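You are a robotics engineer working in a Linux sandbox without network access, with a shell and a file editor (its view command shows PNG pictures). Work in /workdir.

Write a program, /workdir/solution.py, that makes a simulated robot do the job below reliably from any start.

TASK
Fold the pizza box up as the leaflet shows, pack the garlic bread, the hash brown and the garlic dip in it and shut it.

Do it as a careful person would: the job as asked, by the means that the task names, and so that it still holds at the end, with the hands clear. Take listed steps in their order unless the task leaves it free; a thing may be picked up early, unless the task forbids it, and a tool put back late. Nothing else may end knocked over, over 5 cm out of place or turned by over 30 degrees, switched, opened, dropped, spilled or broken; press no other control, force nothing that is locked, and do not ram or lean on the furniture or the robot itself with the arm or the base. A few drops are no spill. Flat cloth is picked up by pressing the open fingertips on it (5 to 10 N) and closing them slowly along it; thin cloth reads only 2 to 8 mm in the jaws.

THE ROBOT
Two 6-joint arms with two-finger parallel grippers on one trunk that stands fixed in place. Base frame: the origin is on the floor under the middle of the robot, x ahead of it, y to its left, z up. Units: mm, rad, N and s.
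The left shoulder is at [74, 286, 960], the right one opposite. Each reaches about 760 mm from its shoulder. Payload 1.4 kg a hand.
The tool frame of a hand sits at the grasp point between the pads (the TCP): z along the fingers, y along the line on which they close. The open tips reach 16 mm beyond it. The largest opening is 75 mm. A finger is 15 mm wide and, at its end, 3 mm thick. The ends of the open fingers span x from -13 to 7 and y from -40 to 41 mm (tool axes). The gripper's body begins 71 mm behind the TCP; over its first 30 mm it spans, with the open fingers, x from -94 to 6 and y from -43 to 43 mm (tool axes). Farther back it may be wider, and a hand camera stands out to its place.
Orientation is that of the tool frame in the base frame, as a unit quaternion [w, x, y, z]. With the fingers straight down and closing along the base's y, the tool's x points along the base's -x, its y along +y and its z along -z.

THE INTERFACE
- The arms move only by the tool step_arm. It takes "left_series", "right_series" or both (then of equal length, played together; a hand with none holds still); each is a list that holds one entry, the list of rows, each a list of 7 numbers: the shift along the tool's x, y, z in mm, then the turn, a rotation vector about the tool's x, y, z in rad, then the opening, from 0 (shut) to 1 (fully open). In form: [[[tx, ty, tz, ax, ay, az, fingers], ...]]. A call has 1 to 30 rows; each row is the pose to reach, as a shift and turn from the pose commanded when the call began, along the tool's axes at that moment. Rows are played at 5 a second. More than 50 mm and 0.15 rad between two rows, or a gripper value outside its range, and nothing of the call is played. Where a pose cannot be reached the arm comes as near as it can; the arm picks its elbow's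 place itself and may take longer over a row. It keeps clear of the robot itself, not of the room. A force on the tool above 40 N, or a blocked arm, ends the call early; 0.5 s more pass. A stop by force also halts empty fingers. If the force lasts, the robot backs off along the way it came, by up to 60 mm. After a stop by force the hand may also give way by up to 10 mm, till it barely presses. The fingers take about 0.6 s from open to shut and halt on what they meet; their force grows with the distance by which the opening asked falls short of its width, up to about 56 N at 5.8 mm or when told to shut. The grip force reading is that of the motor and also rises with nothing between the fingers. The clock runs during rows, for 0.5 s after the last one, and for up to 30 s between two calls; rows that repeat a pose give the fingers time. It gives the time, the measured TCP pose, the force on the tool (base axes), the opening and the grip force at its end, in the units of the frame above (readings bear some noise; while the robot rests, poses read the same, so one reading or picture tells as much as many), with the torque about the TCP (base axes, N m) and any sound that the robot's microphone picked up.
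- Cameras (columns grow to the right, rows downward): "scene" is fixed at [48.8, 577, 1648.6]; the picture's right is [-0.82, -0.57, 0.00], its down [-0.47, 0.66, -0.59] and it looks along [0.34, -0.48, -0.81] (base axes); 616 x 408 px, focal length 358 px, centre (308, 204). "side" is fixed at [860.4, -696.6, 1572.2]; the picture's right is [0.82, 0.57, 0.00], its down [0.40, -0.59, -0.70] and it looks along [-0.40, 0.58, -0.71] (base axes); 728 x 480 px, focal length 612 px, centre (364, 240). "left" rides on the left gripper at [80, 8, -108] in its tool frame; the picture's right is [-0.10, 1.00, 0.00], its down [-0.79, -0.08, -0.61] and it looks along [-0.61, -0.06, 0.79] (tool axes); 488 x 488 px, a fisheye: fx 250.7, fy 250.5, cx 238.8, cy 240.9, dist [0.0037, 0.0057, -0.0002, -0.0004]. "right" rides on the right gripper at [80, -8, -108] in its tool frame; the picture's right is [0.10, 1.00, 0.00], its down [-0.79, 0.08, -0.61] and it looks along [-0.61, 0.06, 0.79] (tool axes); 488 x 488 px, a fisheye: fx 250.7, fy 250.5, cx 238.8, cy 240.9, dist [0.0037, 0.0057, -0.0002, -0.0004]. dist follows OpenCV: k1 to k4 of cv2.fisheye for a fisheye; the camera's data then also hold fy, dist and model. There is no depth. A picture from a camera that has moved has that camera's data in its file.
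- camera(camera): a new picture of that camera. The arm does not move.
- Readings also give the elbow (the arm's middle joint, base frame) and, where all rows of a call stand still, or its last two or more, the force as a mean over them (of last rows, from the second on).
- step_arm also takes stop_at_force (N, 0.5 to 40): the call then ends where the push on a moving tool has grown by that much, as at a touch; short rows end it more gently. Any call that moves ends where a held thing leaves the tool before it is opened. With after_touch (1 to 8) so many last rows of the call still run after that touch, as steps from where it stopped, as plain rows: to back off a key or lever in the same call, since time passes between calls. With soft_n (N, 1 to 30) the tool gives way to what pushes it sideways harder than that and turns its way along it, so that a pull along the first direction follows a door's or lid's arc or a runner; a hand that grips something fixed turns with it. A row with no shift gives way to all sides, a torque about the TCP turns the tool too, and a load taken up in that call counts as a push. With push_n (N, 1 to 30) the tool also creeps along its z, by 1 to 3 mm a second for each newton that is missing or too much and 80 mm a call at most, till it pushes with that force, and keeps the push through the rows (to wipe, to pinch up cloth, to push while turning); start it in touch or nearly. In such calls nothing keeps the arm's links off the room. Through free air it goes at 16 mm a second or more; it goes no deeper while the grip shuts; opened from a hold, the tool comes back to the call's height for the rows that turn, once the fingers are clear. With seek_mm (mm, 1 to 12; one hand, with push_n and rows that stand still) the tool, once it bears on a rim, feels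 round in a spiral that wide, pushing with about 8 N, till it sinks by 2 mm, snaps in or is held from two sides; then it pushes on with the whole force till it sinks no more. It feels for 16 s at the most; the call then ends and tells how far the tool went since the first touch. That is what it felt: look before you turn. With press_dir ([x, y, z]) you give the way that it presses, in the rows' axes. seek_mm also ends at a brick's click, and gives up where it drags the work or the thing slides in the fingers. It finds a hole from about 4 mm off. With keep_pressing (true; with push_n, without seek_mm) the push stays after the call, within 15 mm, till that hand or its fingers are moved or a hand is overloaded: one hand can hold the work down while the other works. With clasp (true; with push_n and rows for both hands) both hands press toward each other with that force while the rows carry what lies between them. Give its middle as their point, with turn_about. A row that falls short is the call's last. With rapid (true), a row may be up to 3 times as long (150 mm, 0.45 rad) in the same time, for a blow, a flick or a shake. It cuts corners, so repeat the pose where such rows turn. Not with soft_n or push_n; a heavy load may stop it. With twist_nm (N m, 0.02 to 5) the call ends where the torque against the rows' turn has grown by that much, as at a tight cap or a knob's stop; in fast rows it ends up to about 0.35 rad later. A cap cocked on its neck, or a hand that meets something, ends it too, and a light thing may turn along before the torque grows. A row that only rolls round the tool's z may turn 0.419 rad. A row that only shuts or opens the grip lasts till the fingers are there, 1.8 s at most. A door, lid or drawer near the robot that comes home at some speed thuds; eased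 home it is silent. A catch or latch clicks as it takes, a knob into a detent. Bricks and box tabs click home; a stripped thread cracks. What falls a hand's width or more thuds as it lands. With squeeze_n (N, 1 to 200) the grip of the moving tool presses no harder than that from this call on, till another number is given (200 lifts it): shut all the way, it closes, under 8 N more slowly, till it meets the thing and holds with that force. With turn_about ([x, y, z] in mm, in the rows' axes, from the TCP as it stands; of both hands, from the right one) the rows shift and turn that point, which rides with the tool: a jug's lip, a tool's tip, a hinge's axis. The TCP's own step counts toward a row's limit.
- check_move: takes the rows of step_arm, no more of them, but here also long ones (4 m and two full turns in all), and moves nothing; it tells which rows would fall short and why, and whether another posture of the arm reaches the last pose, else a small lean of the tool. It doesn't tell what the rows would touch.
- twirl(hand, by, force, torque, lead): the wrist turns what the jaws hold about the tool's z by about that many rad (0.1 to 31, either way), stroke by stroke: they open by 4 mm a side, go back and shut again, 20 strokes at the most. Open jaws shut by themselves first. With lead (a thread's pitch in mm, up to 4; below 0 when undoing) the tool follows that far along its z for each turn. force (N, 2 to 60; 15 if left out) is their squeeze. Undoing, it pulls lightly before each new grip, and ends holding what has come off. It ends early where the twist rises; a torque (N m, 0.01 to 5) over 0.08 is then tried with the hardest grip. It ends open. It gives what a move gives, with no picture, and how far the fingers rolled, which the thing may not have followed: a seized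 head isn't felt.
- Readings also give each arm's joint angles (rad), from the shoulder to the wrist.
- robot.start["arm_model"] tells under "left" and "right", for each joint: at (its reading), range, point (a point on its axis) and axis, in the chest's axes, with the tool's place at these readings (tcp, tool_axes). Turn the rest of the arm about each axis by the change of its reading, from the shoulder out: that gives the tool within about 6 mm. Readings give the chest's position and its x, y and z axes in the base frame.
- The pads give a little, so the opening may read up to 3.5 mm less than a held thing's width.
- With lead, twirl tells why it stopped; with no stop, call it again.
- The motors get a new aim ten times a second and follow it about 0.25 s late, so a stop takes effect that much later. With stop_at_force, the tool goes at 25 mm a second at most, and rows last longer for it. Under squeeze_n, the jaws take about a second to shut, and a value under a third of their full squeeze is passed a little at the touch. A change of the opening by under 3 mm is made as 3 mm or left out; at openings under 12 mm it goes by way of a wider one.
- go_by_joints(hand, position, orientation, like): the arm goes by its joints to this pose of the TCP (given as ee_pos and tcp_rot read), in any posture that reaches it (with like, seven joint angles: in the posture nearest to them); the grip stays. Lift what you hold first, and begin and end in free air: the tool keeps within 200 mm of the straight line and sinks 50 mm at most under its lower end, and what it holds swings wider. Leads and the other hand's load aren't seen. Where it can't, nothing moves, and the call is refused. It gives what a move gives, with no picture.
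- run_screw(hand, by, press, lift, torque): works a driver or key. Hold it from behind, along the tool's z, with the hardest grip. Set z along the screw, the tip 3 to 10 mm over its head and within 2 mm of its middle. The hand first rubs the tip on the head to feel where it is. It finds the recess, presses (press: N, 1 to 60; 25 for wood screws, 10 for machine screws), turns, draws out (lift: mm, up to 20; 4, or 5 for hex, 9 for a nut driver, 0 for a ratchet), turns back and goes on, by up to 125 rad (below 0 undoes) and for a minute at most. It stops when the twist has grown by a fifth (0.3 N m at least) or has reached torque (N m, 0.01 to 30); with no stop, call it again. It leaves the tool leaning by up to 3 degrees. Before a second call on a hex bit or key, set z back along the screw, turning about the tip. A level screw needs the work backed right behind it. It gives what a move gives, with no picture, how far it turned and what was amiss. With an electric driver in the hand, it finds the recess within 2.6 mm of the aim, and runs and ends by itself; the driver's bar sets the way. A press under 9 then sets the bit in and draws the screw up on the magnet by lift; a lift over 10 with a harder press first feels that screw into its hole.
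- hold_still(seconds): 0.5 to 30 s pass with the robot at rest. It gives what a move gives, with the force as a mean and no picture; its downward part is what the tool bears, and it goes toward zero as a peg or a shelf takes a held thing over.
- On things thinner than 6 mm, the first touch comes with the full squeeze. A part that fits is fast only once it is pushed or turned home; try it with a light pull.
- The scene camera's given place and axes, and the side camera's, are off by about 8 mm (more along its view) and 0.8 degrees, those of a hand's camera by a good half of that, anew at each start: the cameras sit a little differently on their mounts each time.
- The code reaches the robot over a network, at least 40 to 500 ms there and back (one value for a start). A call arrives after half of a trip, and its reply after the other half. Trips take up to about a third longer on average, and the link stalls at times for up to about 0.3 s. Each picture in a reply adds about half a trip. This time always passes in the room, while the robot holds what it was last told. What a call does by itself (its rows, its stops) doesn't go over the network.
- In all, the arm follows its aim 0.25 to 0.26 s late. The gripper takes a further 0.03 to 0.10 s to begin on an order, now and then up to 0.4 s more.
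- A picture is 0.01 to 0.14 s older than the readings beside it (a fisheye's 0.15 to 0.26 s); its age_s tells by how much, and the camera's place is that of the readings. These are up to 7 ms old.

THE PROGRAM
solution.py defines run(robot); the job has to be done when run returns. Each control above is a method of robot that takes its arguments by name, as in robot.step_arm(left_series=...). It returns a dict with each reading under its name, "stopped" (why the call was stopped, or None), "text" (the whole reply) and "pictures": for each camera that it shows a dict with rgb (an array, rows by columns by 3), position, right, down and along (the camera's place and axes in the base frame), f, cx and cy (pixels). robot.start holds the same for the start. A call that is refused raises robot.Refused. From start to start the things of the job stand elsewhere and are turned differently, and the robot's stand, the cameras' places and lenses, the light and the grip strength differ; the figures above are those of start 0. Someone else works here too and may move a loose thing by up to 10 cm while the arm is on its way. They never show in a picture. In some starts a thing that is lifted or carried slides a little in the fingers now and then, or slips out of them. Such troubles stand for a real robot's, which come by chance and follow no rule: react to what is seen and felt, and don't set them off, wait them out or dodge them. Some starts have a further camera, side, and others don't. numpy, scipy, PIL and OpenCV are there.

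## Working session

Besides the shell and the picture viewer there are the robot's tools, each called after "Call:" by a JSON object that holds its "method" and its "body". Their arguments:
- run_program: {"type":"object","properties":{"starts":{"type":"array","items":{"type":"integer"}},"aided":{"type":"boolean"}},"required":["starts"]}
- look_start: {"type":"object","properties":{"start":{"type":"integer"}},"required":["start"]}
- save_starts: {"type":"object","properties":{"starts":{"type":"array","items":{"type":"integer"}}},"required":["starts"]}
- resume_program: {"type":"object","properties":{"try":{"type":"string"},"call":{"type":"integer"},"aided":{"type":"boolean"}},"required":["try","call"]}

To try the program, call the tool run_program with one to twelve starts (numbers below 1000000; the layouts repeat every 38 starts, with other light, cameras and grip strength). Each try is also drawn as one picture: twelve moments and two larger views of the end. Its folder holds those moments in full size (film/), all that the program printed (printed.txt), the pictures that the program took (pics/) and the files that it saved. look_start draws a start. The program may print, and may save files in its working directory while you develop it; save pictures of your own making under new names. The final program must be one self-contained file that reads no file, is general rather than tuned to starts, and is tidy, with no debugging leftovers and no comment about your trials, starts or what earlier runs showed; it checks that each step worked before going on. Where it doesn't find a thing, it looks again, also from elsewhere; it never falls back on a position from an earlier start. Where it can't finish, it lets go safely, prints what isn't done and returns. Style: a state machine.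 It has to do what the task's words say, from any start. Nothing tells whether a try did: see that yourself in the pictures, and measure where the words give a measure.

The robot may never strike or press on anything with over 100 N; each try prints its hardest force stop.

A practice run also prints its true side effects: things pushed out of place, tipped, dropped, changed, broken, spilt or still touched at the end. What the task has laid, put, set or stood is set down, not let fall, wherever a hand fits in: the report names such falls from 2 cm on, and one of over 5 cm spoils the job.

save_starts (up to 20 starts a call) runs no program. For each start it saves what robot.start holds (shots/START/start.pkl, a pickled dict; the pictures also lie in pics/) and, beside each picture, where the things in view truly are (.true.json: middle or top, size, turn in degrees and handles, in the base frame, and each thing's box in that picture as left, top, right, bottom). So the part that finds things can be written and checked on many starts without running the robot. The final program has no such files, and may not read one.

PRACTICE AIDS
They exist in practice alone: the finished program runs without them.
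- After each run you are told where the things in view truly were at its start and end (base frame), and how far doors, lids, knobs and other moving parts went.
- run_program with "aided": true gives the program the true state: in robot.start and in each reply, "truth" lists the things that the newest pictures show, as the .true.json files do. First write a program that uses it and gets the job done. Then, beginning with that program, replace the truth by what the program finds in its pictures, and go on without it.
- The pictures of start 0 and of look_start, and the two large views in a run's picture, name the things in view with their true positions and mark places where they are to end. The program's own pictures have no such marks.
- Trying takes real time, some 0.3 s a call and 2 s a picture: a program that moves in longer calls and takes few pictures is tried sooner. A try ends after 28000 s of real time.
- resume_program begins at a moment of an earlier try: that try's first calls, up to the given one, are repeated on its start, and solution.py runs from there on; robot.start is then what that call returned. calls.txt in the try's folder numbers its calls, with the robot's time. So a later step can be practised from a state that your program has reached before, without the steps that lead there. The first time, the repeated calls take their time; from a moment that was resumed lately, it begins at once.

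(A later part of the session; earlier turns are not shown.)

```bash
cd /workdir && cat src/j_steps.py
```

```text
# --------------------------------------------------------------------------
# Steps in general, and moving the box
# --------------------------------------------------------------------------

class Moved(Failed):
    """A thing is no longer where the plan had it."""


SHIFTS = [(math.hypot(x / 30, y / 40, yaw / 9), at(x, y, yaw))
          for x in range(-80, 101, 20) for y in range(-90, 121, 30) for yaw in range(-24, 25, 8)]
FRONT_PARTS = ('front', 'top', 'inner', 'front ear-', 'front ear+')
ONE_CARD, ROLLED = (1.0, 5.0), (6.0, 12.0)        # what the jaws read on a wall, and on the finished front wall
RIM = np.array([0, -102.0, 52.0])        # the middle of the finished front wall's top


def choices(**ranges):
    """All combinations of the values, which are given as {value: cost}, each with its summed cost."""
    return [(sum(costs[value] for costs, value in zip(ranges.values(), values)), dict(zip(ranges, values)))
            for values in itertools.product(*ranges.values())]


EITHER_WAY = {1: 0, -1: 0}        # the side on which the hand has its camera


class Step:
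    """A state of the job.

    It can be done in several ways, its `options`.  `moments` tells how one would go with the box at some
    place, so that a way with room is picked, if need be with the box near its `station`; `act` goes that way.
    """

    hand, station, touching, attempts = 'left', None, (), 5
    options = choices()
    spot = (0, 0, 0)        # where on the box the step's work shows

    def __init__(self, hands):
        self.hands, self.belief, self.room = hands, hands.belief, hands.room
        self.before, self.after = {}, {}

    def angle(self, name):
        return self.belief.folds[name]

    def folds(self, changes):
        return {**self.belief.folds, **changes}

    def moment(self, tool, width, box, folds=None, bears=None, hand=None, touching=None):
        return Moment(hand or self.hand, tool, width, box, folds or self.belief.folds,
                      self.touching if touching is None else touching, bears, self.hands.grip is not None)

    def obstacles(self):
        return self.room.cloud

    def suits(self, place):
        """Whether the step makes sense at all with the box at this place."""
        return True

    def mover(self, place):
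        if self.hands.grip is not None:
            return Carry(self.hands, place)
        return (Slide if self.angle('inner') > 75 and self.angle('front') > 82 else Drag)(self.hands, place)

    def choose(self, moving=None):
        """The best option for its cost, and the place that it needs the box at, if that is worth `moving` it."""
        here, cloud = self.belief.place(), self.obstacles()
        places = [(0, None)] + [(moving + cost, self.station + shift) for cost, shift in (SHIFTS if moving else [])]
        pairs = [(far + cost, k, option) for k, (far, _) in enumerate(places) for cost, option in self.options]
        best, choice, reachable = -np.inf, None, {0: self.suits(here)}
        for cost, k, option in sorted(pairs, key=lambda pair: pair[0]):
            if AMPLE - cost <= best:
                break
            place, floor = places[k][1], max(LEAST if moving else 0, best + cost)
            if reachable.get(k, True):
                margin = self.hands.margin(self.moments(place if k else here, **option), floor, cloud)
                if margin > floor and k not in reachable:
                    reachable[k] = self.mover(place).choose() is not None
                if margin > floor and reachable[k]:
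                    best, choice = margin - cost, (option, place)
        return choice

    def prepare(self):
        for moving in (4, 8, 16, None) if self.station is not None else (None,):
            choice = self.choose(moving)
            if choice is None:
                raise Failed('there is no room for the hands')
            option, place = choice
            if place is None:
                return option
            self.mover(place).run()

    def run(self):
        self.before, self.after = {}, {}
        option = self.prepare()
        self.hands.park(OTHER[self.hand])
        self.act(**option)

    def approach(self, tool, opening, hand=None):
        """Brings a hand near, and from there takes a last look at the box."""
        hand, planned = hand or self.hand, self.belief.box()
        self.hands.travel(hand, tool, opening)
        if not (self.hands.look(hand) or self.hands.look('scene')):
            raise Failed('the box is not seen where it was')
        if (np.array(gap(planned, self.belief.box())) > [15, 0.09]).any():
            raise Moved('the box has moved')

    def begin(self, outcome):
        """From here on the folds may be anywhere between what they were and this outcome."""
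        self.before, self.after = {name: self.angle(name) for name in outcome}, outcome

    def review(self, place, doubt=6.0, guesses=(), camera=None):
        """Looks how the step has left the box: at this place with the folds it aimed at, or as in the guesses."""
        self.belief.expect_box(place)
        self.belief.expect_folds(self.after, doubt)
        if not self.hands.look(camera or self.hand, guesses):
            self.hands.inspect(self.hand, self.spot, guesses)

    def recover(self):
        """After a failure: frees the hands, and sees what has become of the box."""
        free = HANDS[::-1] if self.hands.grip is None else ['right']
        for hand in free:
            self.hands.let_go(hand)
        self.hands.park(OTHER[free[-1]])
        self.belief.expect_box(self.belief.place() * (1 if self.hands.grip is not None else at(1, 1, 1)))
        for name in self.after:
            a, b = self.before[name], self.after[name]
            self.belief.expect_folds({name: (a + b) / 2}, max(6.0, abs(a - b) / 6))
        self.hands.inspect(free[-1], self.spot, [self.before, self.after] if self.after else [])


class Drag(Step):
    """Slides the box over the table under the open fingertips, which press on its floor."""

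    BULGES = {0: 0, -30: 1, -60: 2}
    options = choices(spot={(0, 0, CARD): 0, (-40, 20, CARD): 1, (-55, 55, CARD): 2},
                      spin={0: 0, -35: 1, 35: 1}, tilt={0: 0, 20: 2}, bulge=BULGES)

    def __init__(self, hands, goal):
        super().__init__(hands)
        self.goal = goal
        if np.linalg.norm((goal - self.belief.place())[:2]) < 25:        # the box turns along only while it slides
            self.options = [(cost + 3 * (option['bulge'] == 0), option) for cost, option in self.options]

    def way(self, place, bulge):
        """The box's poses on a way that bulges toward the robot."""
        return [placed(mix(place, self.goal, k) + at(bulge * min(1, 5 * k, 4 - 4 * k))) for k in np.linspace(0, 1, 6)]

    def course(self, place, spot, spin, tilt, bulge):
        return at_tip(spot, turn(Z, spin) @ turn(Y, -tilt) @ tool_axes(-Z, -X)), self.way(place, bulge)

    def moments(self, place, **option):
        grip, boxes = self.course(place, **option)
        return ([self.moment(box @ grip, OPEN, box, bears=apply(box, option['spot'])) for box in boxes] +
                [self.moment(raised(box @ grip, 80), OPEN, box) for box in boxes[::5]])

    def act(self, **option):
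        grip, boxes = self.course(self.belief.place(), **option)
        self.approach(raised(boxes[0] @ grip, 70), OPEN)
        grip, boxes = self.course(self.belief.place(), **option)
        start, end = boxes[0] @ grip, boxes[-1] @ grip
        ways = [(b @ grip - a @ grip)[:3, 3] for a, b in zip(boxes, boxes[1:])]
        slide = [Stop(box @ grip, push=-10 * Z + 3.5 * way / max(np.linalg.norm(way), 2), pace=20)
                 for box, way in zip(boxes[1:], ways)]
        self.hands.trace(self.hand, [Stop(raised(start, 8), pace=30), Stop(start, push=-10 * Z, rows=2), *slide,
                                     *slide[-1:] * 2, Stop(end, push=-8 * Z), Stop(raised(end, 80), rows=2),
                                     Stop(raised(end, 80))])
        self.review(self.goal)


class Slide(Drag):
    """Slides the finished tray over the table by its front wall."""

    touching = FRONT_PARTS
    options = choices(u={0: 0, 50: 1, -50: 1}, flip=EITHER_WAY, lean={0: 0, 20: 1}, bulge=Drag.BULGES)

    def course(self, place, u, flip, lean, bulge):
        axes = tool_axes([flip * sind(lean), 0, -cosd(lean)], -flip * X)
        return at_tip([u, RIM[1] - 1, RIM[2] - 22], axes), self.way(place, bulge)

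    def moments(self, place, **option):
        grip, boxes = self.course(place, **option)
        return ([self.moment(box @ grip, ROLLED[1], box) for box in boxes] +
                [self.moment(backed(box @ grip, back), 36, box) for box in boxes[::5] for back in (0, 66)])

    def act(self, **option):
        hands = self.hands
        self.approach(backed(self.belief.box() @ self.course(self.belief.place(), **option)[0], 60), 36)
        grip, boxes = self.course(self.belief.place(), **option)
        start, end = boxes[0] @ grip, boxes[-1] @ grip
        hands.trace(self.hand, [Stop(start, pace=25), Stop(start), Stop(start, 0)], squeeze_n=25)
        hands.expect_width(self.hand, *ROLLED, 'front wall')
        slide = [Stop(raised(box @ grip, 3), pace=20) for box in boxes[1:]]
        hands.trace(self.hand, [*slide, Stop(end), *leave(end, 36, 66)])
        self.review(self.goal)


def pinch(spot, inward, flip):
    """The tool on a flat panel: a fingertip on each face at `spot`, pointing `inward`."""
    inward = unit([*inward, 0])
    return at_tip([*spot, CARD / 2], tool_axes(inward, flip * np.cross(Z, inward)))


def wall_grip(angle, v, depth, flip):
    """The tool, in the box's frame, pinching the near side wall `depth` mm from its crease."""
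    return panel_pose('side-', {'side-': angle}) @ pinch((-SIDE_U - depth, v), (1, 0), flip)


def take_wall(step, v, depth, flip):
    """The left hand pinches the near side wall.  Gives its grip."""
    grip = wall_grip(np.clip(step.angle('side-'), 84, 90), v, depth, flip)
    step.approach(backed(step.belief.box() @ grip, 80 - depth), 36, 'left')
    tool = step.belief.box() @ grip
    step.hands.trace('left', [Stop(tool, pace=25), Stop(tool), Stop(tool, 0)], squeeze_n=200)
    step.hands.expect_width('left', *ONE_CARD, 'side wall')
    return grip


def leave(tool, opening=36, distance=60):
    return [Stop(tool), Stop(tool, opening), Stop(backed(tool, distance)), Stop(backed(tool, distance))]


class TakeBox(Step):
    """The left hand takes the tray by its near side."""

    station, touching = at(380, 170, -15), ('side-',)
    GRIP = 20, 14, -1

    def done(self):
        return self.hands.grip is not None

    def moments(self, place):
        box = placed(place)
        tool = box @ wall_grip(90, *self.GRIP)
        return [self.moment(tool, 36, box), self.moment(backed(tool, 66), 36, box)]

    def act(self):
        self.hands.grip = take_wall(self, *self.GRIP)


class Carry(Step):
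    """Swings the held box round on its front edge.  Half way, where the lid points away, it is `near` the robot."""

    touching = tuple(PANELS)
    options = choices(near={x: abs(x - 330) / 40 for x in range(290, 471, 20)}, aside={0: 0, 60: 2, 120: 4, -60: 3})

    def __init__(self, hands, goal):
        super().__init__(hands)
        self.goal = goal

    def course(self, start, near, aside):
        count = max(4, math.ceil(abs(self.goal[2] - start[2]) / 12))
        places = [mix(start, self.goal, share) for share in shares(count)]
        for k, place in enumerate(places[:-1]):
            away = max(0, -sind(place[2])) * min(1, (k + 1) / 3, (count - k - 1) / 3)
            place[:2] += away * np.array([near - place[0], aside])
            place[3] = min(20, start[3] + 7 * (k + 1), self.goal[3] + 7 * (count - k - 1))
        return [placed(place) for place in places]

    def moments(self, place, **option):
        return [self.moment(box @ self.hands.grip, CARD, box, bears=apply(box, [0, FRONT_V, 0]))
                for box in self.course(place, **option)[::-1]]

    def act(self, **option):
        hands = self.hands
        stops = [Stop(box @ hands.grip) for box in self.course(self.belief.place(), **option)]
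        try:
            hands.trace('left', stops + [Stop(stops[-1].tool, push=-Z, rows=3)])
        finally:
            self.belief.expect_box(place_of(hands.tool('left') @ inverse(hands.grip)))
            if not ONE_CARD[0] < hands.width('left') < ONE_CARD[1]:
                hands.grip = None
        if hands.grip is None:
            raise Failed('the box has slipped from the left hand')


class PutBox(Step):
    """Swings the box back, sets it down and lets go."""

    station, touching = at(365, 145, -15), ('side-',)

    def done(self):
        return self.hands.grip is None

    def moments(self, place):
        box = placed(place * at(1, 1, 1))
        return [self.moment(backed(box @ self.hands.grip, 66), 36, box)._replace(held=False)]

    def suits(self, place):
        return abs(place[3]) < 5 and place[2] > -60

    def act(self):
        place = self.belief.place() * at(1, 1, 1)
        self.hands.trace('left', leave(placed(place) @ self.hands.grip, distance=66))
        self.hands.grip = None
        self.review(place)


# --------------------------------------------------------------------------
# Bending creases
# --------------------------------------------------------------------------

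KEEPS = 0.59        # the share of a bend that stays when it has been held for some seconds
Scene = namedtuple('Scene', 'place folds')


def scenes_through(keys, degrees):
    """Scenes after the first key and through the others, in which no fold changes by more than so many degrees."""
    for a, b in zip(keys, keys[1:]):
        for share in shares(max(abs(b.folds[name] - a.folds[name]) for name in a.folds) / degrees):
            folds = {name: mix(a.folds[name], b.folds[name], share) for name in a.folds}
            yield Scene(mix(a.place, b.place, share), folds)


class Bend(Step):
    """Pinches a panel, bends a crease well past its place, holds it till it has set, and eases it back.

    `course` gives the grip on the flat `panel` and the scenes passed, of which the last but one is the farthest.
    """

    lying = 'floor'        # the panel that stays on the table
    opening, leaving, hover, squeeze, widths, setting = 40, 36, 60, 200, ONE_CARD, 5
    press, lift = 0, 0        # meanwhile the box is pressed on the table (N), or eased off it to slide (mm)

    def scene(self, place, changes):
        return Scene(place, self.folds(changes))

    def box(self, scene):
        return placed(scene.place) @ inverse(panel_pose(self.lying, scene.folds))

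    def tool(self, scene, grip):
        return self.box(scene) @ panel_pose(self.panel, scene.folds) @ grip

    def bearing(self, box):
        return None

    def stop(self, scene, grip):
        tool, bears = self.tool(scene, grip), self.bearing(self.box(scene))
        return Stop(raised(tool, self.lift), push=-self.press * Z,
                    tip=TIP if bears is None else apply(inverse(tool), bears))

    def entry(self, place, grip, first):
        """The open hand round the panel as it stands, turned as in the first scene."""
        tip = apply(placed(place) @ panel_pose(self.panel, self.belief.folds) @ grip, TIP)
        return at_tip(tip, self.tool(first, grip)[:3, :3])

    def take(self, entry, first):
        self.hands.trace(self.hand, [Stop(entry, pace=25), Stop(entry), Stop(first, self.widths[1] + 15, rows=2),
                                     Stop(first, 0, rows=2)], squeeze_n=self.squeeze)

    def leave(self, tool):
        return leave(tool, self.leaving, self.hover)

    def moments(self, place, **option):
        grip, keys = self.course(place, **option)
        entry, box, last = self.entry(place, grip, keys[0]), placed(place), keys[-1]
        moments = [self.moment(tool, self.opening, box) for tool in (entry, backed(entry, self.hover))]
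        for scene in [keys[0], *scenes_through(keys, 25)][::-1]:
            box = self.box(scene)
            moments.append(self.moment(self.tool(scene, grip), self.widths[1], box, scene.folds, self.bearing(box)))
        away = self.leave(self.tool(last, grip))[-1].tool
        return moments + [self.moment(away, self.leaving, self.box(last), last.folds)]

    def grasp(self, **option):
        for near in (False, True):
            grip, keys = self.course(self.belief.place(), **option)
            entry = self.entry(self.belief.place(), grip, keys[0])
            if not near:
                self.approach(backed(entry, self.hover), self.opening)
        self.take(entry, self.tool(keys[0], grip))
        return grip, keys

    def act(self, **option):
        hands, hand = self.hands, self.hand
        grip, keys = self.grasp(**option)
        hands.expect_width(hand, *self.widths, self.panel)
        self.begin(self.outcome(keys))
        up = [self.stop(scene, grip) for scene in scenes_through(keys[:-1], 7)]
        hands.trace(hand, up + up[-1:] * 2)
        hands.wait(self.setting)
        self.belief.expect_box(keys[-2].place)
        hands.expect_width(hand, *self.widths, self.panel)
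        down = [self.stop(scene, grip) for scene in scenes_through(keys[-2:], 7)]
        hands.trace(hand, down + self.leave(self.tool(keys[-1], grip)))
        self.review(keys[-1].place)
```

```bash
cd /workdir && dev/mk
```

```text
(no output)
```

Call:
{"method": "run_program", "body": {"starts": [214,245,305,310,320,327,332,333,334,338,341,346], "aided": true}}

```text
start 214: the program ran to its end; ended at 821 s after 341 calls; force stops 0; side effects: none; picture: runs/073_start214/film.png
truly, at the start (base frame, mm): pizza box middle [325.0, 222.0, 741.0], turned 1.0 degrees; garlic bread middle [385.0, -100.0, 760.0], turned -4.0 degrees; pizza box inside top [325.0, 224.0, 743.0], turned 1.0 degrees; hash brown middle [363.0, -188.0, 759.0], turned -14.0 degrees; garlic dip middle [371.0, -273.0, 764.0], turned 4.0 degrees; pizza box front wall middle [326.0, 92.0, 741.0], turned to -0.0 degrees (shut 90.0, open 0.0); pizza box wall top middle [327.0, 64.0, 741.0], turned to 0.0 degrees (shut 90.0, open 0.0); pizza box right side middle [450.0, 224.0, 741.0], turned to 0.0 degrees (shut 90.0, open 0.0); pizza box right front ear middle [452.0, 91.0, 741.0], turned to -0.0 degrees (shut 90.0, open 0.0); pizza box inner wall middle [327.0, 37.0, 741.0], turned to 0.0 degrees (shut 90.0, open 0.0); pizza box left side middle [199.0, 221.0, 741.0], turned to 0.0 degrees (shut 90.0, open 0.0); pizza box left front ear middle [201.0, 88.0, 741.0], turned to -0.0 degrees (shut 90.0, open 0.0); pizza box back wall middle [323.0, 353.0, 741.0], turned to -0.0 degrees (shut 90.0, open 0.0); pizza box right back ear middle [448.0, 354.0, 741.0], turned to 0.0 degrees (shut 90.0, open 0.0); order board middle [373.0, -184.0, 745.0], turned -8.0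 degrees; pizza box left back ear middle [197.0, 351.0, 741.0], turned to 0.0 degrees (shut 90.0, open 0.0)
truly, at the end (base frame, mm): pizza box middle [370.0, 142.0, 741.0], turned -16.0 degrees; garlic bread middle [414.0, 130.0, 753.0], turned 74.0 degrees; pizza box inside top [371.0, 144.0, 743.0], turned -16.0 degrees; hash brown middle [344.0, 199.0, 752.0], turned 74.0 degrees; garlic dip middle [320.0, 111.0, 757.0], turned 98.0 degrees; pizza box left back ear middle [327.0, 262.0, 766.0], turned to 89.5 degrees (shut 90.0, open 0.0); order board middle [373.0, -184.0, 745.0], turned -8.0 degrees; pizza box back wall middle [400.0, 246.0, 766.0], turned to 87.5 degrees (shut 90.0, open 0.0); pizza box left lid wing middle [279.0, 173.0, 767.0], turned to 91.8 degrees (shut 90.0, open 0.0); pizza box left side middle [273.0, 170.0, 766.0], turned to 89.6 degrees (shut 90.0, open 0.0); pizza box right back ear middle [471.0, 221.0, 766.0], turned to 89.4 degrees (shut 90.0, open 0.0); pizza box lid middle [372.0, 149.0, 786.0], turned to 94.4 degrees (shut 90.0, open 0.0)
truly, parts that move: pizza box front wall turns from 90 (shut) to 0 (open) degrees: -0 at the start, -2.9 to 90.6 on the way, 89.4 at the end; pizza box wall top turns from 90 (shut) to 0 (open) degrees: 0 at the start, 0 to 98 on the way, 85.2 at the end; pizza box right side turns from 90 (shut) to 0 (open) degrees: 0 at the start, -0.1 to 150.3 on the way, 89.6 at the end; pizza box right front ear turns from 90 (shut) to 0 (open) degrees: -0 at the start, -38.2 to 144.4 on the way, 89.6 at the end; pizza box inner wall turns from 90 (shut) to 0 (open) degrees: 0 at the start, 0 to 110.2 on the way, 93.9 at the end; pizza box left side turns from 90 (shut) to 0 (open) degrees: 0 at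 the start, -0.1 to 134.4 on the way, 89.6 at the end; pizza box left front ear turns from 90 (shut) to 0 (open) degrees: -0 at the start, -0 to 149.1 on the way, 89.6 at the end; pizza box back wall turns from 90 (shut) to 0 (open) degrees: -0 at the start, -0.2 to 89.6 on the way, 87.5 at the end
pack the hash brown: the hash brown has moved
The box is folded, packed and shut.

start 245: the program ran to its end; ended at 958 s after 375 calls; force stops 0; side effects: none; picture: runs/073_start245/film.png
truly, at the start (base frame, mm): pizza box middle [364.0, 249.0, 741.0], turned -5.0 degrees; garlic bread middle [362.0, -241.0, 760.0], turned -176.0 degrees; pizza box inside top [364.0, 250.0, 743.0], turned -5.0 degrees; hash brown middle [372.0, -151.0, 759.0], turned 174.0 degrees; garlic dip middle [353.0, -68.0, 764.0], turned -168.0 degrees; order board middle [362.0, -156.0, 745.0], turned 180.0 degrees; pizza box front wall middle [352.0, 119.0, 741.0], turned to -0.0 degrees (shut 90.0, open 0.0); pizza box wall top middle [349.0, 91.0, 741.0], turned to -0.0 degrees (shut 90.0, open 0.0); pizza box inner wall middle [347.0, 65.0, 741.0], turned to 0.0 degrees (shut 90.0, open 0.0); pizza box left front ear middle [227.0, 128.0, 741.0], turned to 0.0 degrees (shut 90.0, open 0.0); pizza box left side middle [238.0, 260.0, 741.0], turned to 0.0 degrees (shut 90.0, open 0.0); pizza box right front ear middle [477.0, 105.0, 741.0], turned to -0.0 degrees (shut 90.0, open 0.0); pizza box right side middle [489.0, 237.0, 741.0], turned to 0.0 degrees (shut 90.0, open 0.0); pizza box back wall middle [375.0, 379.0, 741.0], turned to -0.0 degrees (shut 90.0, open 0.0); pizza box left back ear middle [250.0, 390.0, 741.0], turned to 0.0 degrees (shut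 90.0, open 0.0); pizza box right back ear middle [500.0, 367.0, 741.0], turned to 0.0 degrees (shut 90.0, open 0.0)
truly, at the end (base frame, mm): pizza box middle [419.0, 135.0, 741.0], turned -7.0 degrees; garlic bread middle [423.0, -186.0, 773.0], turned -115.0 degrees; pizza box inside top [419.0, 137.0, 743.0], turned -7.0 degrees; hash brown middle [386.0, -149.0, 759.0], turned 164.0 degrees; garlic dip middle [353.0, -68.0, 764.0], turned -168.0 degrees; pizza box left lid wing middle [351.0, 375.0, 832.0], turned to 91.6 degrees (shut 90.0, open 0.0); pizza box lid flap middle [458.0, 450.0, 886.0], turned to 75.7 degrees (shut 90.0, open 0.0); pizza box lid middle [448.0, 370.0, 814.0], turned to 9.0 degrees (shut 90.0, open 0.0); pizza box left back ear middle [357.0, 251.0, 766.0], turned to 80.5 degrees (shut 90.0, open 0.0); pizza box right lid wing middle [543.0, 351.0, 832.0], turned to 92.5 degrees (shut 90.0, open 0.0); order board middle [363.0, -156.0, 745.0], turned 180.0 degrees; pizza box back wall middle [435.0, 263.0, 751.0], turned to 22.9 degrees (shut 90.0, open 0.0); pizza box left side middle [318.0, 148.0, 766.0], turned to 88.8 degrees (shut 90.0, open 0.0); pizza box right back ear middle [507.0, 233.0, 766.0], turned to 80.6 degrees (shut 90.0, open 0.0)
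truly, parts that move: pizza box front wall turns from 90 (shut) to 0 (open) degrees: -0 at the start, -2.3 to 90.5 on the way, 89.4 at the end; pizza box wall top turns from 90 (shut) to 0 (open) degrees: -0 at the start, -0 to 100.9 on the way, 83.1 at the end; pizza box inner wall turns from 90 (shut) to 0 (open) degrees: 0 at the start, -0.1 to 110.6 on the way, 96 at the end; pizza box left front ear turns from 90 (shut) to 0 (open) degrees: 0 at the start, 0 to 149.7 on the way, 89.6 at the end; pizza box left side turns from 90 (shut) to 0 (open) degrees: 0 at the start, -0.1 to 133.5 on the way, 88.8 at the end; pizza box right front ear turns from 90 (shut) to 0 (open) degrees: -0 at the start, -37.7 to 144.9 on the way, 89.6 at the end; pizza box right side turns from 90 (shut) to 0 (open) degrees: 0 at the start, -0.1 to 150.2 on the way, 88.9 at the end; pizza box back wall turns from 90 (shut) to 0 (open) degrees: -0 at the start, -0.2 to 78 on the way, 22.9 at the end
pack the garlic bread: the right arm stopped: stopped in row 9 (right hand): the held thing left the tool; the commanded pose is now the measured one
pack the garlic bread: the right hand does not hold the garlic bread (opening 0 mm)
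pack the garlic bread: the garlic bread cannot be found
pack the garlic bread: the garlic bread cannot be found
pack the garlic bread: the garlic bread cannot be found
Giving up: cannot pack the garlic bread.  Not done: pack the garlic bread, pack the hash brown, pack the garlic dip, shut the lid.

start 305: the program ran to its end; ended at 798 s after 319 calls; force stops 0; side effects: none; picture: runs/073_start305/film.png
truly, at the start (base frame, mm): pizza box middle [341.0, 84.0, 741.0], turned -18.0 degrees; garlic bread middle [424.0, -404.0, 760.0], turned -130.0 degrees; pizza box inside top [342.0, 86.0, 743.0], turned -18.0 degrees; hash brown middle [366.0, -334.0, 759.0], turned -140.0 degrees; garlic dip middle [293.0, -290.0, 764.0], turned -122.0 degrees; pizza box front wall middle [302.0, -40.0, 741.0], turned to -0.0 degrees (shut 90.0, open 0.0); pizza box wall top middle [294.0, -67.0, 741.0], turned to -0.0 degrees (shut 90.0, open 0.0); pizza box left front ear middle [182.0, -4.0, 741.0], turned to 0.0 degrees (shut 90.0, open 0.0); pizza box left side middle [222.0, 122.0, 741.0], turned to 0.0 degrees (shut 90.0, open 0.0); pizza box inner wall middle [286.0, -92.0, 741.0], turned to 0.0 degrees (shut 90.0, open 0.0); order board middle [363.0, -344.0, 745.0], turned -134.0 degrees; pizza box right front ear middle [421.0, -80.0, 741.0], turned to -0.0 degrees (shut 90.0, open 0.0); pizza box right side middle [461.0, 46.0, 741.0], turned to 0.0 degrees (shut 90.0, open 0.0); pizza box back wall middle [381.0, 209.0, 741.0], turned to -0.0 degrees (shut 90.0, open 0.0); pizza box left back ear middle [261.0, 246.0, 741.0], turned to 0.0 degrees (shut 90.0, open 0.0); pizza box right back ear middle [500.0, 171.0, 741.0], turned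 to 0.0 degrees (shut 90.0, open 0.0)
truly, at the end (base frame, mm): pizza box middle [381.0, 138.0, 741.0], turned -17.0 degrees; garlic bread middle [422.0, 129.0, 753.0], turned -108.0 degrees; pizza box inside top [381.0, 140.0, 743.0], turned -17.0 degrees; hash brown middle [352.0, 192.0, 752.0], turned -106.0 degrees; garlic dip middle [330.0, 111.0, 757.0], turned -88.0 degrees; order board middle [363.0, -344.0, 745.0], turned -134.0 degrees; pizza box left back ear middle [340.0, 259.0, 766.0], turned to 89.4 degrees (shut 90.0, open 0.0); pizza box back wall middle [412.0, 241.0, 766.0], turned to 87.5 degrees (shut 90.0, open 0.0); pizza box left lid wing middle [290.0, 170.0, 767.0], turned to 91.8 degrees (shut 90.0, open 0.0); pizza box left side middle [284.0, 168.0, 766.0], turned to 89.5 degrees (shut 90.0, open 0.0); pizza box lid middle [383.0, 145.0, 786.0], turned to 94.4 degrees (shut 90.0, open 0.0); pizza box right back ear middle [482.0, 215.0, 766.0], turned to 89.5 degrees (shut 90.0, open 0.0)
truly, parts that move: pizza box front wall turns from 90 (shut) to 0 (open) degrees: -0 at the start, -1 to 90.5 on the way, 89.4 at the end; pizza box wall top turns from 90 (shut) to 0 (open) degrees: -0 at the start, -0 to 97.3 on the way, 86 at the end; pizza box left front ear turns from 90 (shut) to 0 (open) degrees: 0 at the start, 0 to 148.7 on the way, 89.6 at the end; pizza box left side turns from 90 (shut) to 0 (open) degrees: 0 at the start, -0.1 to 134.5 on the way, 89.5 at the end; pizza box inner wall turns from 90 (shut) to 0 (open) degrees: 0 at the start, 0 to 110.5 on the way, 93.1 at the end; pizza box right front ear turns from 90 (shut) to 0 (open) degrees: -0 at the start, -39.7 to 138.2 on the way, 89.6 at the end; pizza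 box right side turns from 90 (shut) to 0 (open) degrees: 0 at the start, -0.1 to 150.7 on the way, 89.6 at the end; pizza box back wall turns from 90 (shut) to 0 (open) degrees: -0 at the start, -0.7 to 89.6 on the way, 87.5 at the end
The box is folded, packed and shut.

start 310: the program ran to its end; ended at 763 s after 321 calls; force stops 0; side effects: none; picture: runs/073_start310/film.png
truly, at the start (base frame, mm): pizza box middle [458.0, 164.0, 741.0], turned 18.0 degrees; garlic bread middle [481.0, -169.0, 760.0], turned 88.0 degrees; pizza box inside top [458.0, 166.0, 743.0], turned 18.0 degrees; hash brown middle [569.0, -188.0, 759.0], turned 78.0 degrees; garlic dip middle [654.0, -177.0, 764.0], turned 96.0 degrees; pizza box left side middle [339.0, 125.0, 741.0], turned to 0.0 degrees (shut 90.0, open 0.0); pizza box left back ear middle [299.0, 249.0, 741.0], turned to 0.0 degrees (shut 90.0, open 0.0); pizza box left front ear middle [379.0, -1.0, 741.0], turned to -0.0 degrees (shut 90.0, open 0.0); pizza box back wall middle [418.0, 288.0, 741.0], turned to -0.0 degrees (shut 90.0, open 0.0); pizza box front wall middle [498.0, 39.0, 741.0], turned to -0.0 degrees (shut 90.0, open 0.0); pizza box left lid wing middle [268.0, 375.0, 741.0], turned to 0.0 degrees (shut 90.0, open 0.0); pizza box inner wall middle [515.0, -12.0, 741.0], turned to 0.0 degrees (shut 90.0, open 0.0); pizza box wall top middle [507.0, 13.0, 741.0], turned to 0.0 degrees (shut 90.0, open 0.0); order board middle [565.0, -178.0, 745.0], turned 84.0 degrees; pizza box lid middle [380.0, 408.0, 741.0], turned to 0.0 degrees (shut 90.0, open 0.0); pizza box right side middle [578.0, 203.0, 741.0], turned to 0.0 degrees (shut 90.0, open 0.0)
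truly, at the end (base frame, mm): pizza box middle [373.0, 146.0, 741.0], turned -15.0 degrees; garlic bread middle [415.0, 134.0, 753.0], turned -106.0 degrees; pizza box inside top [373.0, 148.0, 743.0], turned -15.0 degrees; hash brown middle [344.0, 202.0, 752.0], turned 76.0 degrees; garlic dip middle [322.0, 120.0, 757.0], turned -170.0 degrees; pizza box left back ear middle [328.0, 266.0, 766.0], turned to 89.5 degrees (shut 90.0, open 0.0); pizza box back wall middle [401.0, 250.0, 766.0], turned to 87.5 degrees (shut 90.0, open 0.0); pizza box left lid wing middle [281.0, 176.0, 767.0], turned to 91.7 degrees (shut 90.0, open 0.0); pizza box left side middle [274.0, 173.0, 766.0], turned to 89.6 degrees (shut 90.0, open 0.0); pizza box right back ear middle [472.0, 227.0, 766.0], turned to 89.5 degrees (shut 90.0, open 0.0); pizza box lid middle [374.0, 153.0, 786.0], turned to 94.4 degrees (shut 90.0, open 0.0)
truly, parts that move: pizza box left side turns from 90 (shut) to 0 (open) degrees: 0 at the start, -0.1 to 133.3 on the way, 89.6 at the end; pizza box left back ear turns from 90 (shut) to 0 (open) degrees: 0 at the start, -0.6 to 138.7 on the way, 89.5 at the end; pizza box left front ear turns from 90 (shut) to 0 (open) degrees: -0 at the start, -0 to 149.6 on the way, 89.6 at the end; pizza box back wall turns from 90 (shut) to 0 (open) degrees: -0 at the start, -0.7 to 89.8 on the way, 87.5 at the end; pizza box front wall turns from 90 (shut) to 0 (open) degrees: -0 at the start, -2.4 to 90.6 on the way, 89.4 at the end; pizza box left lid wing turns from 90 (shut) to 0 (open) degrees: 0 at the start, 0 to 154 on the way, 91.7 at the end; pizza box inner wall turns from 90 (shut) to 0 (open) degrees: 0 at the start, 0 to 110.6 on the way, 92.2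 at the end; pizza box wall top turns from 90 (shut) to 0 (open) degrees: 0 at the start, 0 to 97.5 on the way, 86.9 at the end
The box is folded, packed and shut.

start 320: the program ran to its end; ended at 784 s after 327 calls; force stops 0; side effects: none; picture: runs/073_start320/film.png
truly, at the start (base frame, mm): pizza box middle [412.0, 130.0, 741.0], turned -1.0 degrees; garlic bread middle [432.0, -213.0, 760.0], turned -21.0 degrees; pizza box inside top [412.0, 132.0, 743.0], turned -1.0 degrees; hash brown middle [385.0, -290.0, 759.0], turned -31.0 degrees; garlic dip middle [368.0, -374.0, 764.0], turned -13.0 degrees; order board middle [396.0, -290.0, 745.0], turned -25.0 degrees; pizza box left side middle [286.0, 133.0, 741.0], turned to 0.0 degrees (shut 90.0, open 0.0); pizza box left front ear middle [283.0, 1.0, 741.0], turned to -0.0 degrees (shut 90.0, open 0.0); pizza box inner wall middle [407.0, -55.0, 741.0], turned to 0.0 degrees (shut 90.0, open 0.0); pizza box front wall middle [409.0, -1.0, 741.0], turned to -0.0 degrees (shut 90.0, open 0.0); pizza box wall top middle [408.0, -28.0, 741.0], turned to 0.0 degrees (shut 90.0, open 0.0); pizza box left back ear middle [290.0, 263.0, 741.0], turned to 0.0 degrees (shut 90.0, open 0.0); pizza box back wall middle [415.0, 261.0, 741.0], turned to -0.0 degrees (shut 90.0, open 0.0); pizza box right front ear middle [534.0, -5.0, 741.0], turned to -0.0 degrees (shut 90.0, open 0.0); pizza box right side middle [538.0, 127.0, 741.0], turned to 0.0 degrees (shut 90.0, open 0.0); pizza box left lid wing middle [302.0, 392.0, 741.0], turned to 0.0 degrees (shut 90.0, open 0.0)
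truly, at the end (base frame, mm): pizza box middle [360.0, 102.0, 741.0], turned -16.0 degrees; garlic bread middle [399.0, 84.0, 753.0], turned 73.0 degrees; pizza box inside top [361.0, 104.0, 743.0], turned -16.0 degrees; hash brown middle [331.0, 145.0, 752.0], turned 74.0 degrees; garlic dip middle [309.0, 65.0, 757.0], turned 85.0 degrees; order board middle [396.0, -290.0, 745.0], turned -25.0 degrees; pizza box left back ear middle [318.0, 222.0, 766.0], turned to 89.6 degrees (shut 90.0, open 0.0); pizza box back wall middle [391.0, 205.0, 766.0], turned to 87.5 degrees (shut 90.0, open 0.0); pizza box left lid wing middle [269.0, 133.0, 768.0], turned to 92.6 degrees (shut 90.0, open 0.0); pizza box left side middle [263.0, 131.0, 766.0], turned to 89.4 degrees (shut 90.0, open 0.0); pizza box right back ear middle [461.0, 180.0, 766.0], turned to 89.6 degrees (shut 90.0, open 0.0); pizza box lid middle [362.0, 109.0, 787.0], turned to 93.9 degrees (shut 90.0, open 0.0)
truly, parts that move: pizza box left side turns from 90 (shut) to 0 (open) degrees: 0 at the start, -0.1 to 133.3 on the way, 89.4 at the end; pizza box left front ear turns from 90 (shut) to 0 (open) degrees: -0 at the start, -0 to 149.3 on the way, 89.6 at the end; pizza box inner wall turns from 90 (shut) to 0 (open) degrees: 0 at the start, 0 to 111.6 on the way, 99.4 at the end; pizza box front wall turns from 90 (shut) to 0 (open) degrees: -0 at the start, -2 to 90.5 on the way, 89.5 at the end; pizza box wall top turns from 90 (shut) to 0 (open) degrees: 0 at the start, 0 to 101.8 on the way, 79.6 at the end; pizza box left back ear turns from 90 (shut) to 0 (open) degrees: 0 at the start, -0.5 to 139.1 on the way, 89.6 at the end; pizza box back wall turns from 90 (shut) to 0 (open)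 degrees: -0 at the start, -0.6 to 90.5 on the way, 87.5 at the end; pizza box right front ear turns from 90 (shut) to 0 (open) degrees: -0 at the start, -26.2 to 149.3 on the way, 89.6 at the end
The box is folded, packed and shut.

start 327: the program ran to its end; ended at 743 s after 311 calls; force stops 0; side effects: none; picture: runs/073_start327/film.png
truly, at the start (base frame, mm): pizza box middle [319.0, 46.0, 741.0], turned 13.0 degrees; garlic bread middle [369.0, -448.0, 760.0], turned -178.0 degrees; pizza box inside top [319.0, 48.0, 743.0], turned 13.0 degrees; hash brown middle [382.0, -358.0, 759.0], turned 172.0 degrees; garlic dip middle [364.0, -274.0, 764.0], turned -170.0 degrees; pizza box left side middle [197.0, 17.0, 741.0], turned to 0.0 degrees (shut 90.0, open 0.0); pizza box front wall middle [349.0, -81.0, 741.0], turned to -0.0 degrees (shut 90.0, open 0.0); pizza box left front ear middle [228.0, -112.0, 741.0], turned to -0.0 degrees (shut 90.0, open 0.0); pizza box wall top middle [356.0, -108.0, 741.0], turned to 0.0 degrees (shut 90.0, open 0.0); pizza box inner wall middle [362.0, -134.0, 741.0], turned to 0.0 degrees (shut 90.0, open 0.0); pizza box back wall middle [289.0, 173.0, 741.0], turned to 0.0 degrees (shut 90.0, open 0.0); pizza box left back ear middle [167.0, 144.0, 741.0], turned to 0.0 degrees (shut 90.0, open 0.0); pizza box right side middle [442.0, 75.0, 741.0], turned to 0.0 degrees (shut 90.0, open 0.0); pizza box right front ear middle [472.0, -54.0, 741.0], turned to 0.0 degrees (shut 90.0, open 0.0); order board middle [372.0, -363.0, 745.0], turned 178.0 degrees; pizza box right back ear middle [412.0, 202.0, 741.0], turned to 0.0 degrees (shut 90.0, open 0.0)
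truly, at the end (base frame, mm): pizza box middle [367.0, 134.0, 741.0], turned -17.0 degrees; garlic bread middle [407.0, 124.0, 753.0], turned -107.0 degrees; pizza box inside top [367.0, 136.0, 743.0], turned -17.0 degrees; hash brown middle [341.0, 190.0, 752.0], turned -108.0 degrees; garlic dip middle [314.0, 108.0, 757.0], turned -76.0 degrees; order board middle [372.0, -363.0, 745.0], turned 178.0 degrees; pizza box left back ear middle [326.0, 255.0, 766.0], turned to 89.4 degrees (shut 90.0, open 0.0); pizza box back wall middle [399.0, 237.0, 766.0], turned to 87.5 degrees (shut 90.0, open 0.0); pizza box left lid wing middle [276.0, 167.0, 767.0], turned to 91.6 degrees (shut 90.0, open 0.0); pizza box left side middle [270.0, 164.0, 766.0], turned to 89.5 degrees (shut 90.0, open 0.0); pizza box right back ear middle [469.0, 211.0, 766.0], turned to 89.4 degrees (shut 90.0, open 0.0); pizza box lid middle [369.0, 141.0, 786.0], turned to 94.4 degrees (shut 90.0, open 0.0)
truly, parts that move: pizza box left side turns from 90 (shut) to 0 (open) degrees: 0 at the start, -0.1 to 134.5 on the way, 89.5 at the end; pizza box front wall turns from 90 (shut) to 0 (open) degrees: -0 at the start, -1.8 to 90.6 on the way, 89.4 at the end; pizza box left front ear turns from 90 (shut) to 0 (open) degrees: -0 at the start, -0 to 148.5 on the way, 89.6 at the end; pizza box wall top turns from 90 (shut) to 0 (open) degrees: 0 at the start, 0 to 97.6 on the way, 87.9 at the end; pizza box inner wall turns from 90 (shut) to 0 (open) degrees: 0 at the start, 0 to 110.1 on the way, 91.2 at the end; pizza box back wall turns from 90 (shut) to 0 (open) degrees: 0 at the start, -0.6 to 89.6 on the way, 87.5 at the end; pizza box left back ear turns from 90 (shut) to 0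 (open) degrees: 0 at the start, -0.5 to 138.5 on the way, 89.4 at the end; pizza box right side turns from 90 (shut) to 0 (open) degrees: 0 at the start, -0.2 to 146.2 on the way, 89.5 at the end
The box is folded, packed and shut.

start 332: the program ran to its end; ended at 839 s after 347 calls; force stops 0; side effects: none; picture: runs/073_start332/film.png
truly, at the start (base frame, mm): pizza box middle [475.0, 183.0, 741.0], turned -19.0 degrees; garlic bread middle [474.0, -193.0, 760.0], turned 86.0 degrees; pizza box inside top [475.0, 185.0, 743.0], turned -19.0 degrees; hash brown middle [562.0, -216.0, 759.0], turned 76.0 degrees; garlic dip middle [647.0, -207.0, 764.0], turned 94.0 degrees; pizza box left side middle [356.0, 224.0, 741.0], turned to 0.0 degrees (shut 90.0, open 0.0); pizza box left front ear middle [313.0, 98.0, 741.0], turned to 0.0 degrees (shut 90.0, open 0.0); pizza box front wall middle [433.0, 60.0, 741.0], turned to -0.0 degrees (shut 90.0, open 0.0); pizza box wall top middle [424.0, 34.0, 741.0], turned to -0.0 degrees (shut 90.0, open 0.0); pizza box inner wall middle [415.0, 8.0, 741.0], turned to 0.0 degrees (shut 90.0, open 0.0); pizza box left back ear middle [398.0, 347.0, 741.0], turned to 0.0 degrees (shut 90.0, open 0.0); pizza box back wall middle [517.0, 307.0, 741.0], turned to -0.0 degrees (shut 90.0, open 0.0); pizza box right side middle [594.0, 143.0, 741.0], turned to 0.0 degrees (shut 90.0, open 0.0); pizza box right front ear middle [551.0, 18.0, 741.0], turned to -0.0 degrees (shut 90.0, open 0.0); pizza box right back ear middle [636.0, 266.0, 741.0], turned to 0.0 degrees (shut 90.0, open 0.0); pizza box left lid wing middle [449.0, 466.0, 741.0], turned to 0.0 degrees (shut 90.0, open 0.0)
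truly, at the end (base frame, mm): pizza box middle [361.0, 120.0, 741.0], turned -16.0 degrees; pizza box inside top [362.0, 122.0, 743.0], turned -16.0 degrees; hash brown middle [334.0, 175.0, 752.0], turned 74.0 degrees; garlic dip middle [313.0, 95.0, 757.0], turned -171.0 degrees; pizza box left back ear middle [318.0, 240.0, 766.0], turned to 89.4 degrees (shut 90.0, open 0.0); pizza box back wall middle [391.0, 224.0, 766.0], turned to 87.5 degrees (shut 90.0, open 0.0); pizza box left lid wing middle [270.0, 150.0, 767.0], turned to 91.7 degrees (shut 90.0, open 0.0); pizza box left side middle [264.0, 148.0, 766.0], turned to 89.5 degrees (shut 90.0, open 0.0); pizza box right back ear middle [461.0, 199.0, 766.0], turned to 89.5 degrees (shut 90.0, open 0.0); pizza box lid middle [363.0, 127.0, 786.0], turned to 94.4 degrees (shut 90.0, open 0.0); order board middle [559.0, -205.0, 745.0], turned 82.0 degrees
truly, parts that move: pizza box left side turns from 90 (shut) to 0 (open) degrees: 0 at the start, 0 to 133.3 on the way, 89.5 at the end; pizza box left front ear turns from 90 (shut) to 0 (open) degrees: 0 at the start, 0 to 149.1 on the way, 89.6 at the end; pizza box front wall turns from 90 (shut) to 0 (open) degrees: -0 at the start, -2.2 to 90.6 on the way, 89.4 at the end; pizza box wall top turns from 90 (shut) to 0 (open) degrees: -0 at the start, -0 to 97.8 on the way, 86.8 at the end; pizza box inner wall turns from 90 (shut) to 0 (open) degrees: 0 at the start, 0 to 109.8 on the way, 92.3 at the end; pizza box left back ear turns from 90 (shut) to 0 (open) degrees: 0 at the start, -0.7 to 137.9 on the way, 89.4 at the end; pizza box back wall turns from 90 (shut) to 0 (open) degrees: -0 at the start, -1 to 89.2 on the way, 87.5 at the end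; pizza box right side turns from 90 (shut) to 0 (open) degrees: 0 at the start, -0.2 to 148.9 on the way, 89.6 at the end
pack the garlic bread: the right arm stopped: stopped in row 7 (right hand): the held thing left the tool; the commanded pose is now the measured one
The box is folded, packed and shut.

start 333: the program ran to its end; ended at 749 s after 309 calls; force stops 0; side effects: none; picture: runs/073_start333/film.png
truly, at the start (base frame, mm): pizza box middle [346.0, 89.0, 741.0], turned 28.0 degrees; garlic bread middle [550.0, -336.0, 760.0], turned -100.0 degrees; pizza box inside top [345.0, 91.0, 743.0], turned 28.0 degrees; hash brown middle [465.0, -305.0, 759.0], turned -110.0 degrees; garlic dip middle [380.0, -303.0, 764.0], turned -92.0 degrees; pizza box left side middle [235.0, 30.0, 741.0], turned to 0.0 degrees (shut 90.0, open 0.0); pizza box left back ear middle [174.0, 145.0, 741.0], turned to 0.0 degrees (shut 90.0, open 0.0); pizza box back wall middle [284.0, 205.0, 741.0], turned to -0.0 degrees (shut 90.0, open 0.0); pizza box left front ear middle [297.0, -87.0, 741.0], turned to -0.0 degrees (shut 90.0, open 0.0); pizza box front wall middle [407.0, -26.0, 741.0], turned to -0.0 degrees (shut 90.0, open 0.0); pizza box wall top middle [420.0, -51.0, 741.0], turned to 0.0 degrees (shut 90.0, open 0.0); pizza box right side middle [457.0, 148.0, 741.0], turned to 0.0 degrees (shut 90.0, open 0.0); pizza box inner wall middle [433.0, -74.0, 741.0], turned to 0.0 degrees (shut 90.0, open 0.0); pizza box right back ear middle [395.0, 263.0, 741.0], turned to 0.0 degrees (shut 90.0, open 0.0); pizza box right front ear middle [519.0, 31.0, 741.0], turned to 0.0 degrees (shut 90.0, open 0.0); pizza box left lid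 wing middle [122.0, 264.0, 741.0], turned to 0.0 degrees (shut 90.0, open 0.0)
truly, at the end (base frame, mm): pizza box middle [381.0, 143.0, 741.0], turned -16.0 degrees; garlic bread middle [423.0, 134.0, 753.0], turned -106.0 degrees; pizza box inside top [381.0, 144.0, 743.0], turned -16.0 degrees; hash brown middle [352.0, 193.0, 752.0], turned -108.0 degrees; garlic dip middle [330.0, 114.0, 757.0], turned -18.0 degrees; pizza box left back ear middle [337.0, 262.0, 766.0], turned to 89.5 degrees (shut 90.0, open 0.0); order board middle [467.0, -316.0, 745.0], turned -104.0 degrees; pizza box back wall middle [410.0, 246.0, 766.0], turned to 87.5 degrees (shut 90.0, open 0.0); pizza box left lid wing middle [289.0, 173.0, 767.0], turned to 91.1 degrees (shut 90.0, open 0.0); pizza box left side middle [283.0, 170.0, 766.0], turned to 89.6 degrees (shut 90.0, open 0.0); pizza box right back ear middle [481.0, 222.0, 766.0], turned to 89.4 degrees (shut 90.0, open 0.0); pizza box lid middle [383.0, 149.0, 786.0], turned to 94.4 degrees (shut 90.0, open 0.0)
truly, parts that move: pizza box left side turns from 90 (shut) to 0 (open) degrees: 0 at the start, -0.1 to 133.7 on the way, 89.6 at the end; pizza box left back ear turns from 90 (shut) to 0 (open) degrees: 0 at the start, -0.2 to 137.6 on the way, 89.5 at the end; pizza box back wall turns from 90 (shut) to 0 (open) degrees: -0 at the start, -0.5 to 89.2 on the way, 87.5 at the end; pizza box left front ear turns from 90 (shut) to 0 (open) degrees: -0 at the start, -0 to 148.8 on the way, 89.6 at the end; pizza box front wall turns from 90 (shut) to 0 (open) degrees: -0 at the start, -1.1 to 90.6 on the way, 89.4 at the end; pizza box wall top turns from 90 (shut) to 0 (open) degrees: 0 at the start, 0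 to 101 on the way, 86.3 at the end; pizza box right side turns from 90 (shut) to 0 (open) degrees: 0 at the start, -0.1 to 146.8 on the way, 89.6 at the end; pizza box inner wall turns from 90 (shut) to 0 (open) degrees: 0 at the start, 0 to 109.5 on the way, 92.9 at the end
The box is folded, packed and shut.

start 334: the program ran to its end; ended at 795 s after 325 calls; force stops 0; side effects: none; picture: runs/073_start334/film.png
truly, at the start (base frame, mm): pizza box middle [380.0, 109.0, 741.0], turned -30.0 degrees; garlic bread middle [495.0, -252.0, 760.0], turned -56.0 degrees; pizza box inside top [381.0, 111.0, 743.0], turned -30.0 degrees; hash brown middle [412.0, -289.0, 759.0], turned -66.0 degrees; garlic dip middle [351.0, -348.0, 764.0], turned -48.0 degrees; order board middle [422.0, -295.0, 745.0], turned -60.0 degrees; pizza box front wall middle [315.0, -4.0, 741.0], turned to -0.0 degrees (shut 90.0, open 0.0); pizza box left side middle [271.0, 172.0, 741.0], turned to 0.0 degrees (shut 90.0, open 0.0); pizza box wall top middle [301.0, -28.0, 741.0], turned to -0.0 degrees (shut 90.0, open 0.0); pizza box left front ear middle [205.0, 57.0, 741.0], turned to -0.0 degrees (shut 90.0, open 0.0); pizza box inner wall middle [287.0, -51.0, 741.0], turned to 0.0 degrees (shut 90.0, open 0.0); pizza box right side middle [489.0, 46.0, 741.0], turned to 0.0 degrees (shut 90.0, open 0.0); pizza box right front ear middle [422.0, -68.0, 741.0], turned to -0.0 degrees (shut 90.0, open 0.0); pizza box back wall middle [446.0, 222.0, 741.0], turned to -0.0 degrees (shut 90.0, open 0.0); pizza box left back ear middle [337.0, 285.0, 741.0], turned to 0.0 degrees (shut 90.0, open 0.0); pizza box right back ear middle [554.0, 159.0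, 741.0], turned to 0.0 degrees (shut 90.0, open 0.0)
truly, at the end (base frame, mm): pizza box middle [381.0, 148.0, 741.0], turned -16.0 degrees; garlic bread middle [423.0, 142.0, 753.0], turned 74.0 degrees; pizza box inside top [381.0, 150.0, 743.0], turned -16.0 degrees; hash brown middle [355.0, 202.0, 752.0], turned 75.0 degrees; garlic dip middle [331.0, 119.0, 757.0], turned 46.0 degrees; order board middle [422.0, -295.0, 745.0], turned -60.0 degrees; pizza box left back ear middle [338.0, 269.0, 766.0], turned to 89.4 degrees (shut 90.0, open 0.0); pizza box back wall middle [411.0, 252.0, 766.0], turned to 87.5 degrees (shut 90.0, open 0.0); pizza box left lid wing middle [289.0, 179.0, 767.0], turned to 92.1 degrees (shut 90.0, open 0.0); pizza box left side middle [283.0, 177.0, 766.0], turned to 89.6 degrees (shut 90.0, open 0.0); pizza box lid middle [383.0, 155.0, 786.0], turned to 94.4 degrees (shut 90.0, open 0.0); pizza box right back ear middle [481.0, 227.0, 766.0], turned to 89.4 degrees (shut 90.0, open 0.0)
truly, parts that move: pizza box front wall turns from 90 (shut) to 0 (open) degrees: -0 at the start, -1.8 to 90.4 on the way, 89.4 at the end; pizza box left side turns from 90 (shut) to 0 (open) degrees: 0 at the start, -0.1 to 134.1 on the way, 89.6 at the end; pizza box wall top turns from 90 (shut) to 0 (open) degrees: -0 at the start, -0 to 98.7 on the way, 87.5 at the end; pizza box left front ear turns from 90 (shut) to 0 (open) degrees: -0 at the start, -0 to 149.4 on the way, 89.6 at the end; pizza box inner wall turns from 90 (shut) to 0 (open) degrees: 0 at the start, 0 to 110.9 on the way, 91.7 at the end; pizza box right side turns from 90 (shut) to 0 (open) degrees: 0 at the start, -0.1 to 148.9 on the way, 89.6 at the end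; pizza box right front ear turns from 90 (shut) to 0 (open) degrees: -0 at the start, -32.6 to 142.2 on the way, 89.6 at the end; pizza box back wall turns from 90 (shut) to 0 (open) degrees: -0 at the start, -0.5 to 89.8 on the way, 87.5 at the end
The box is folded, packed and shut.

start 338: the program ran to its end; ended at 854 s after 314 calls; force stops 0; side effects: none; picture: runs/073_start338/film.png
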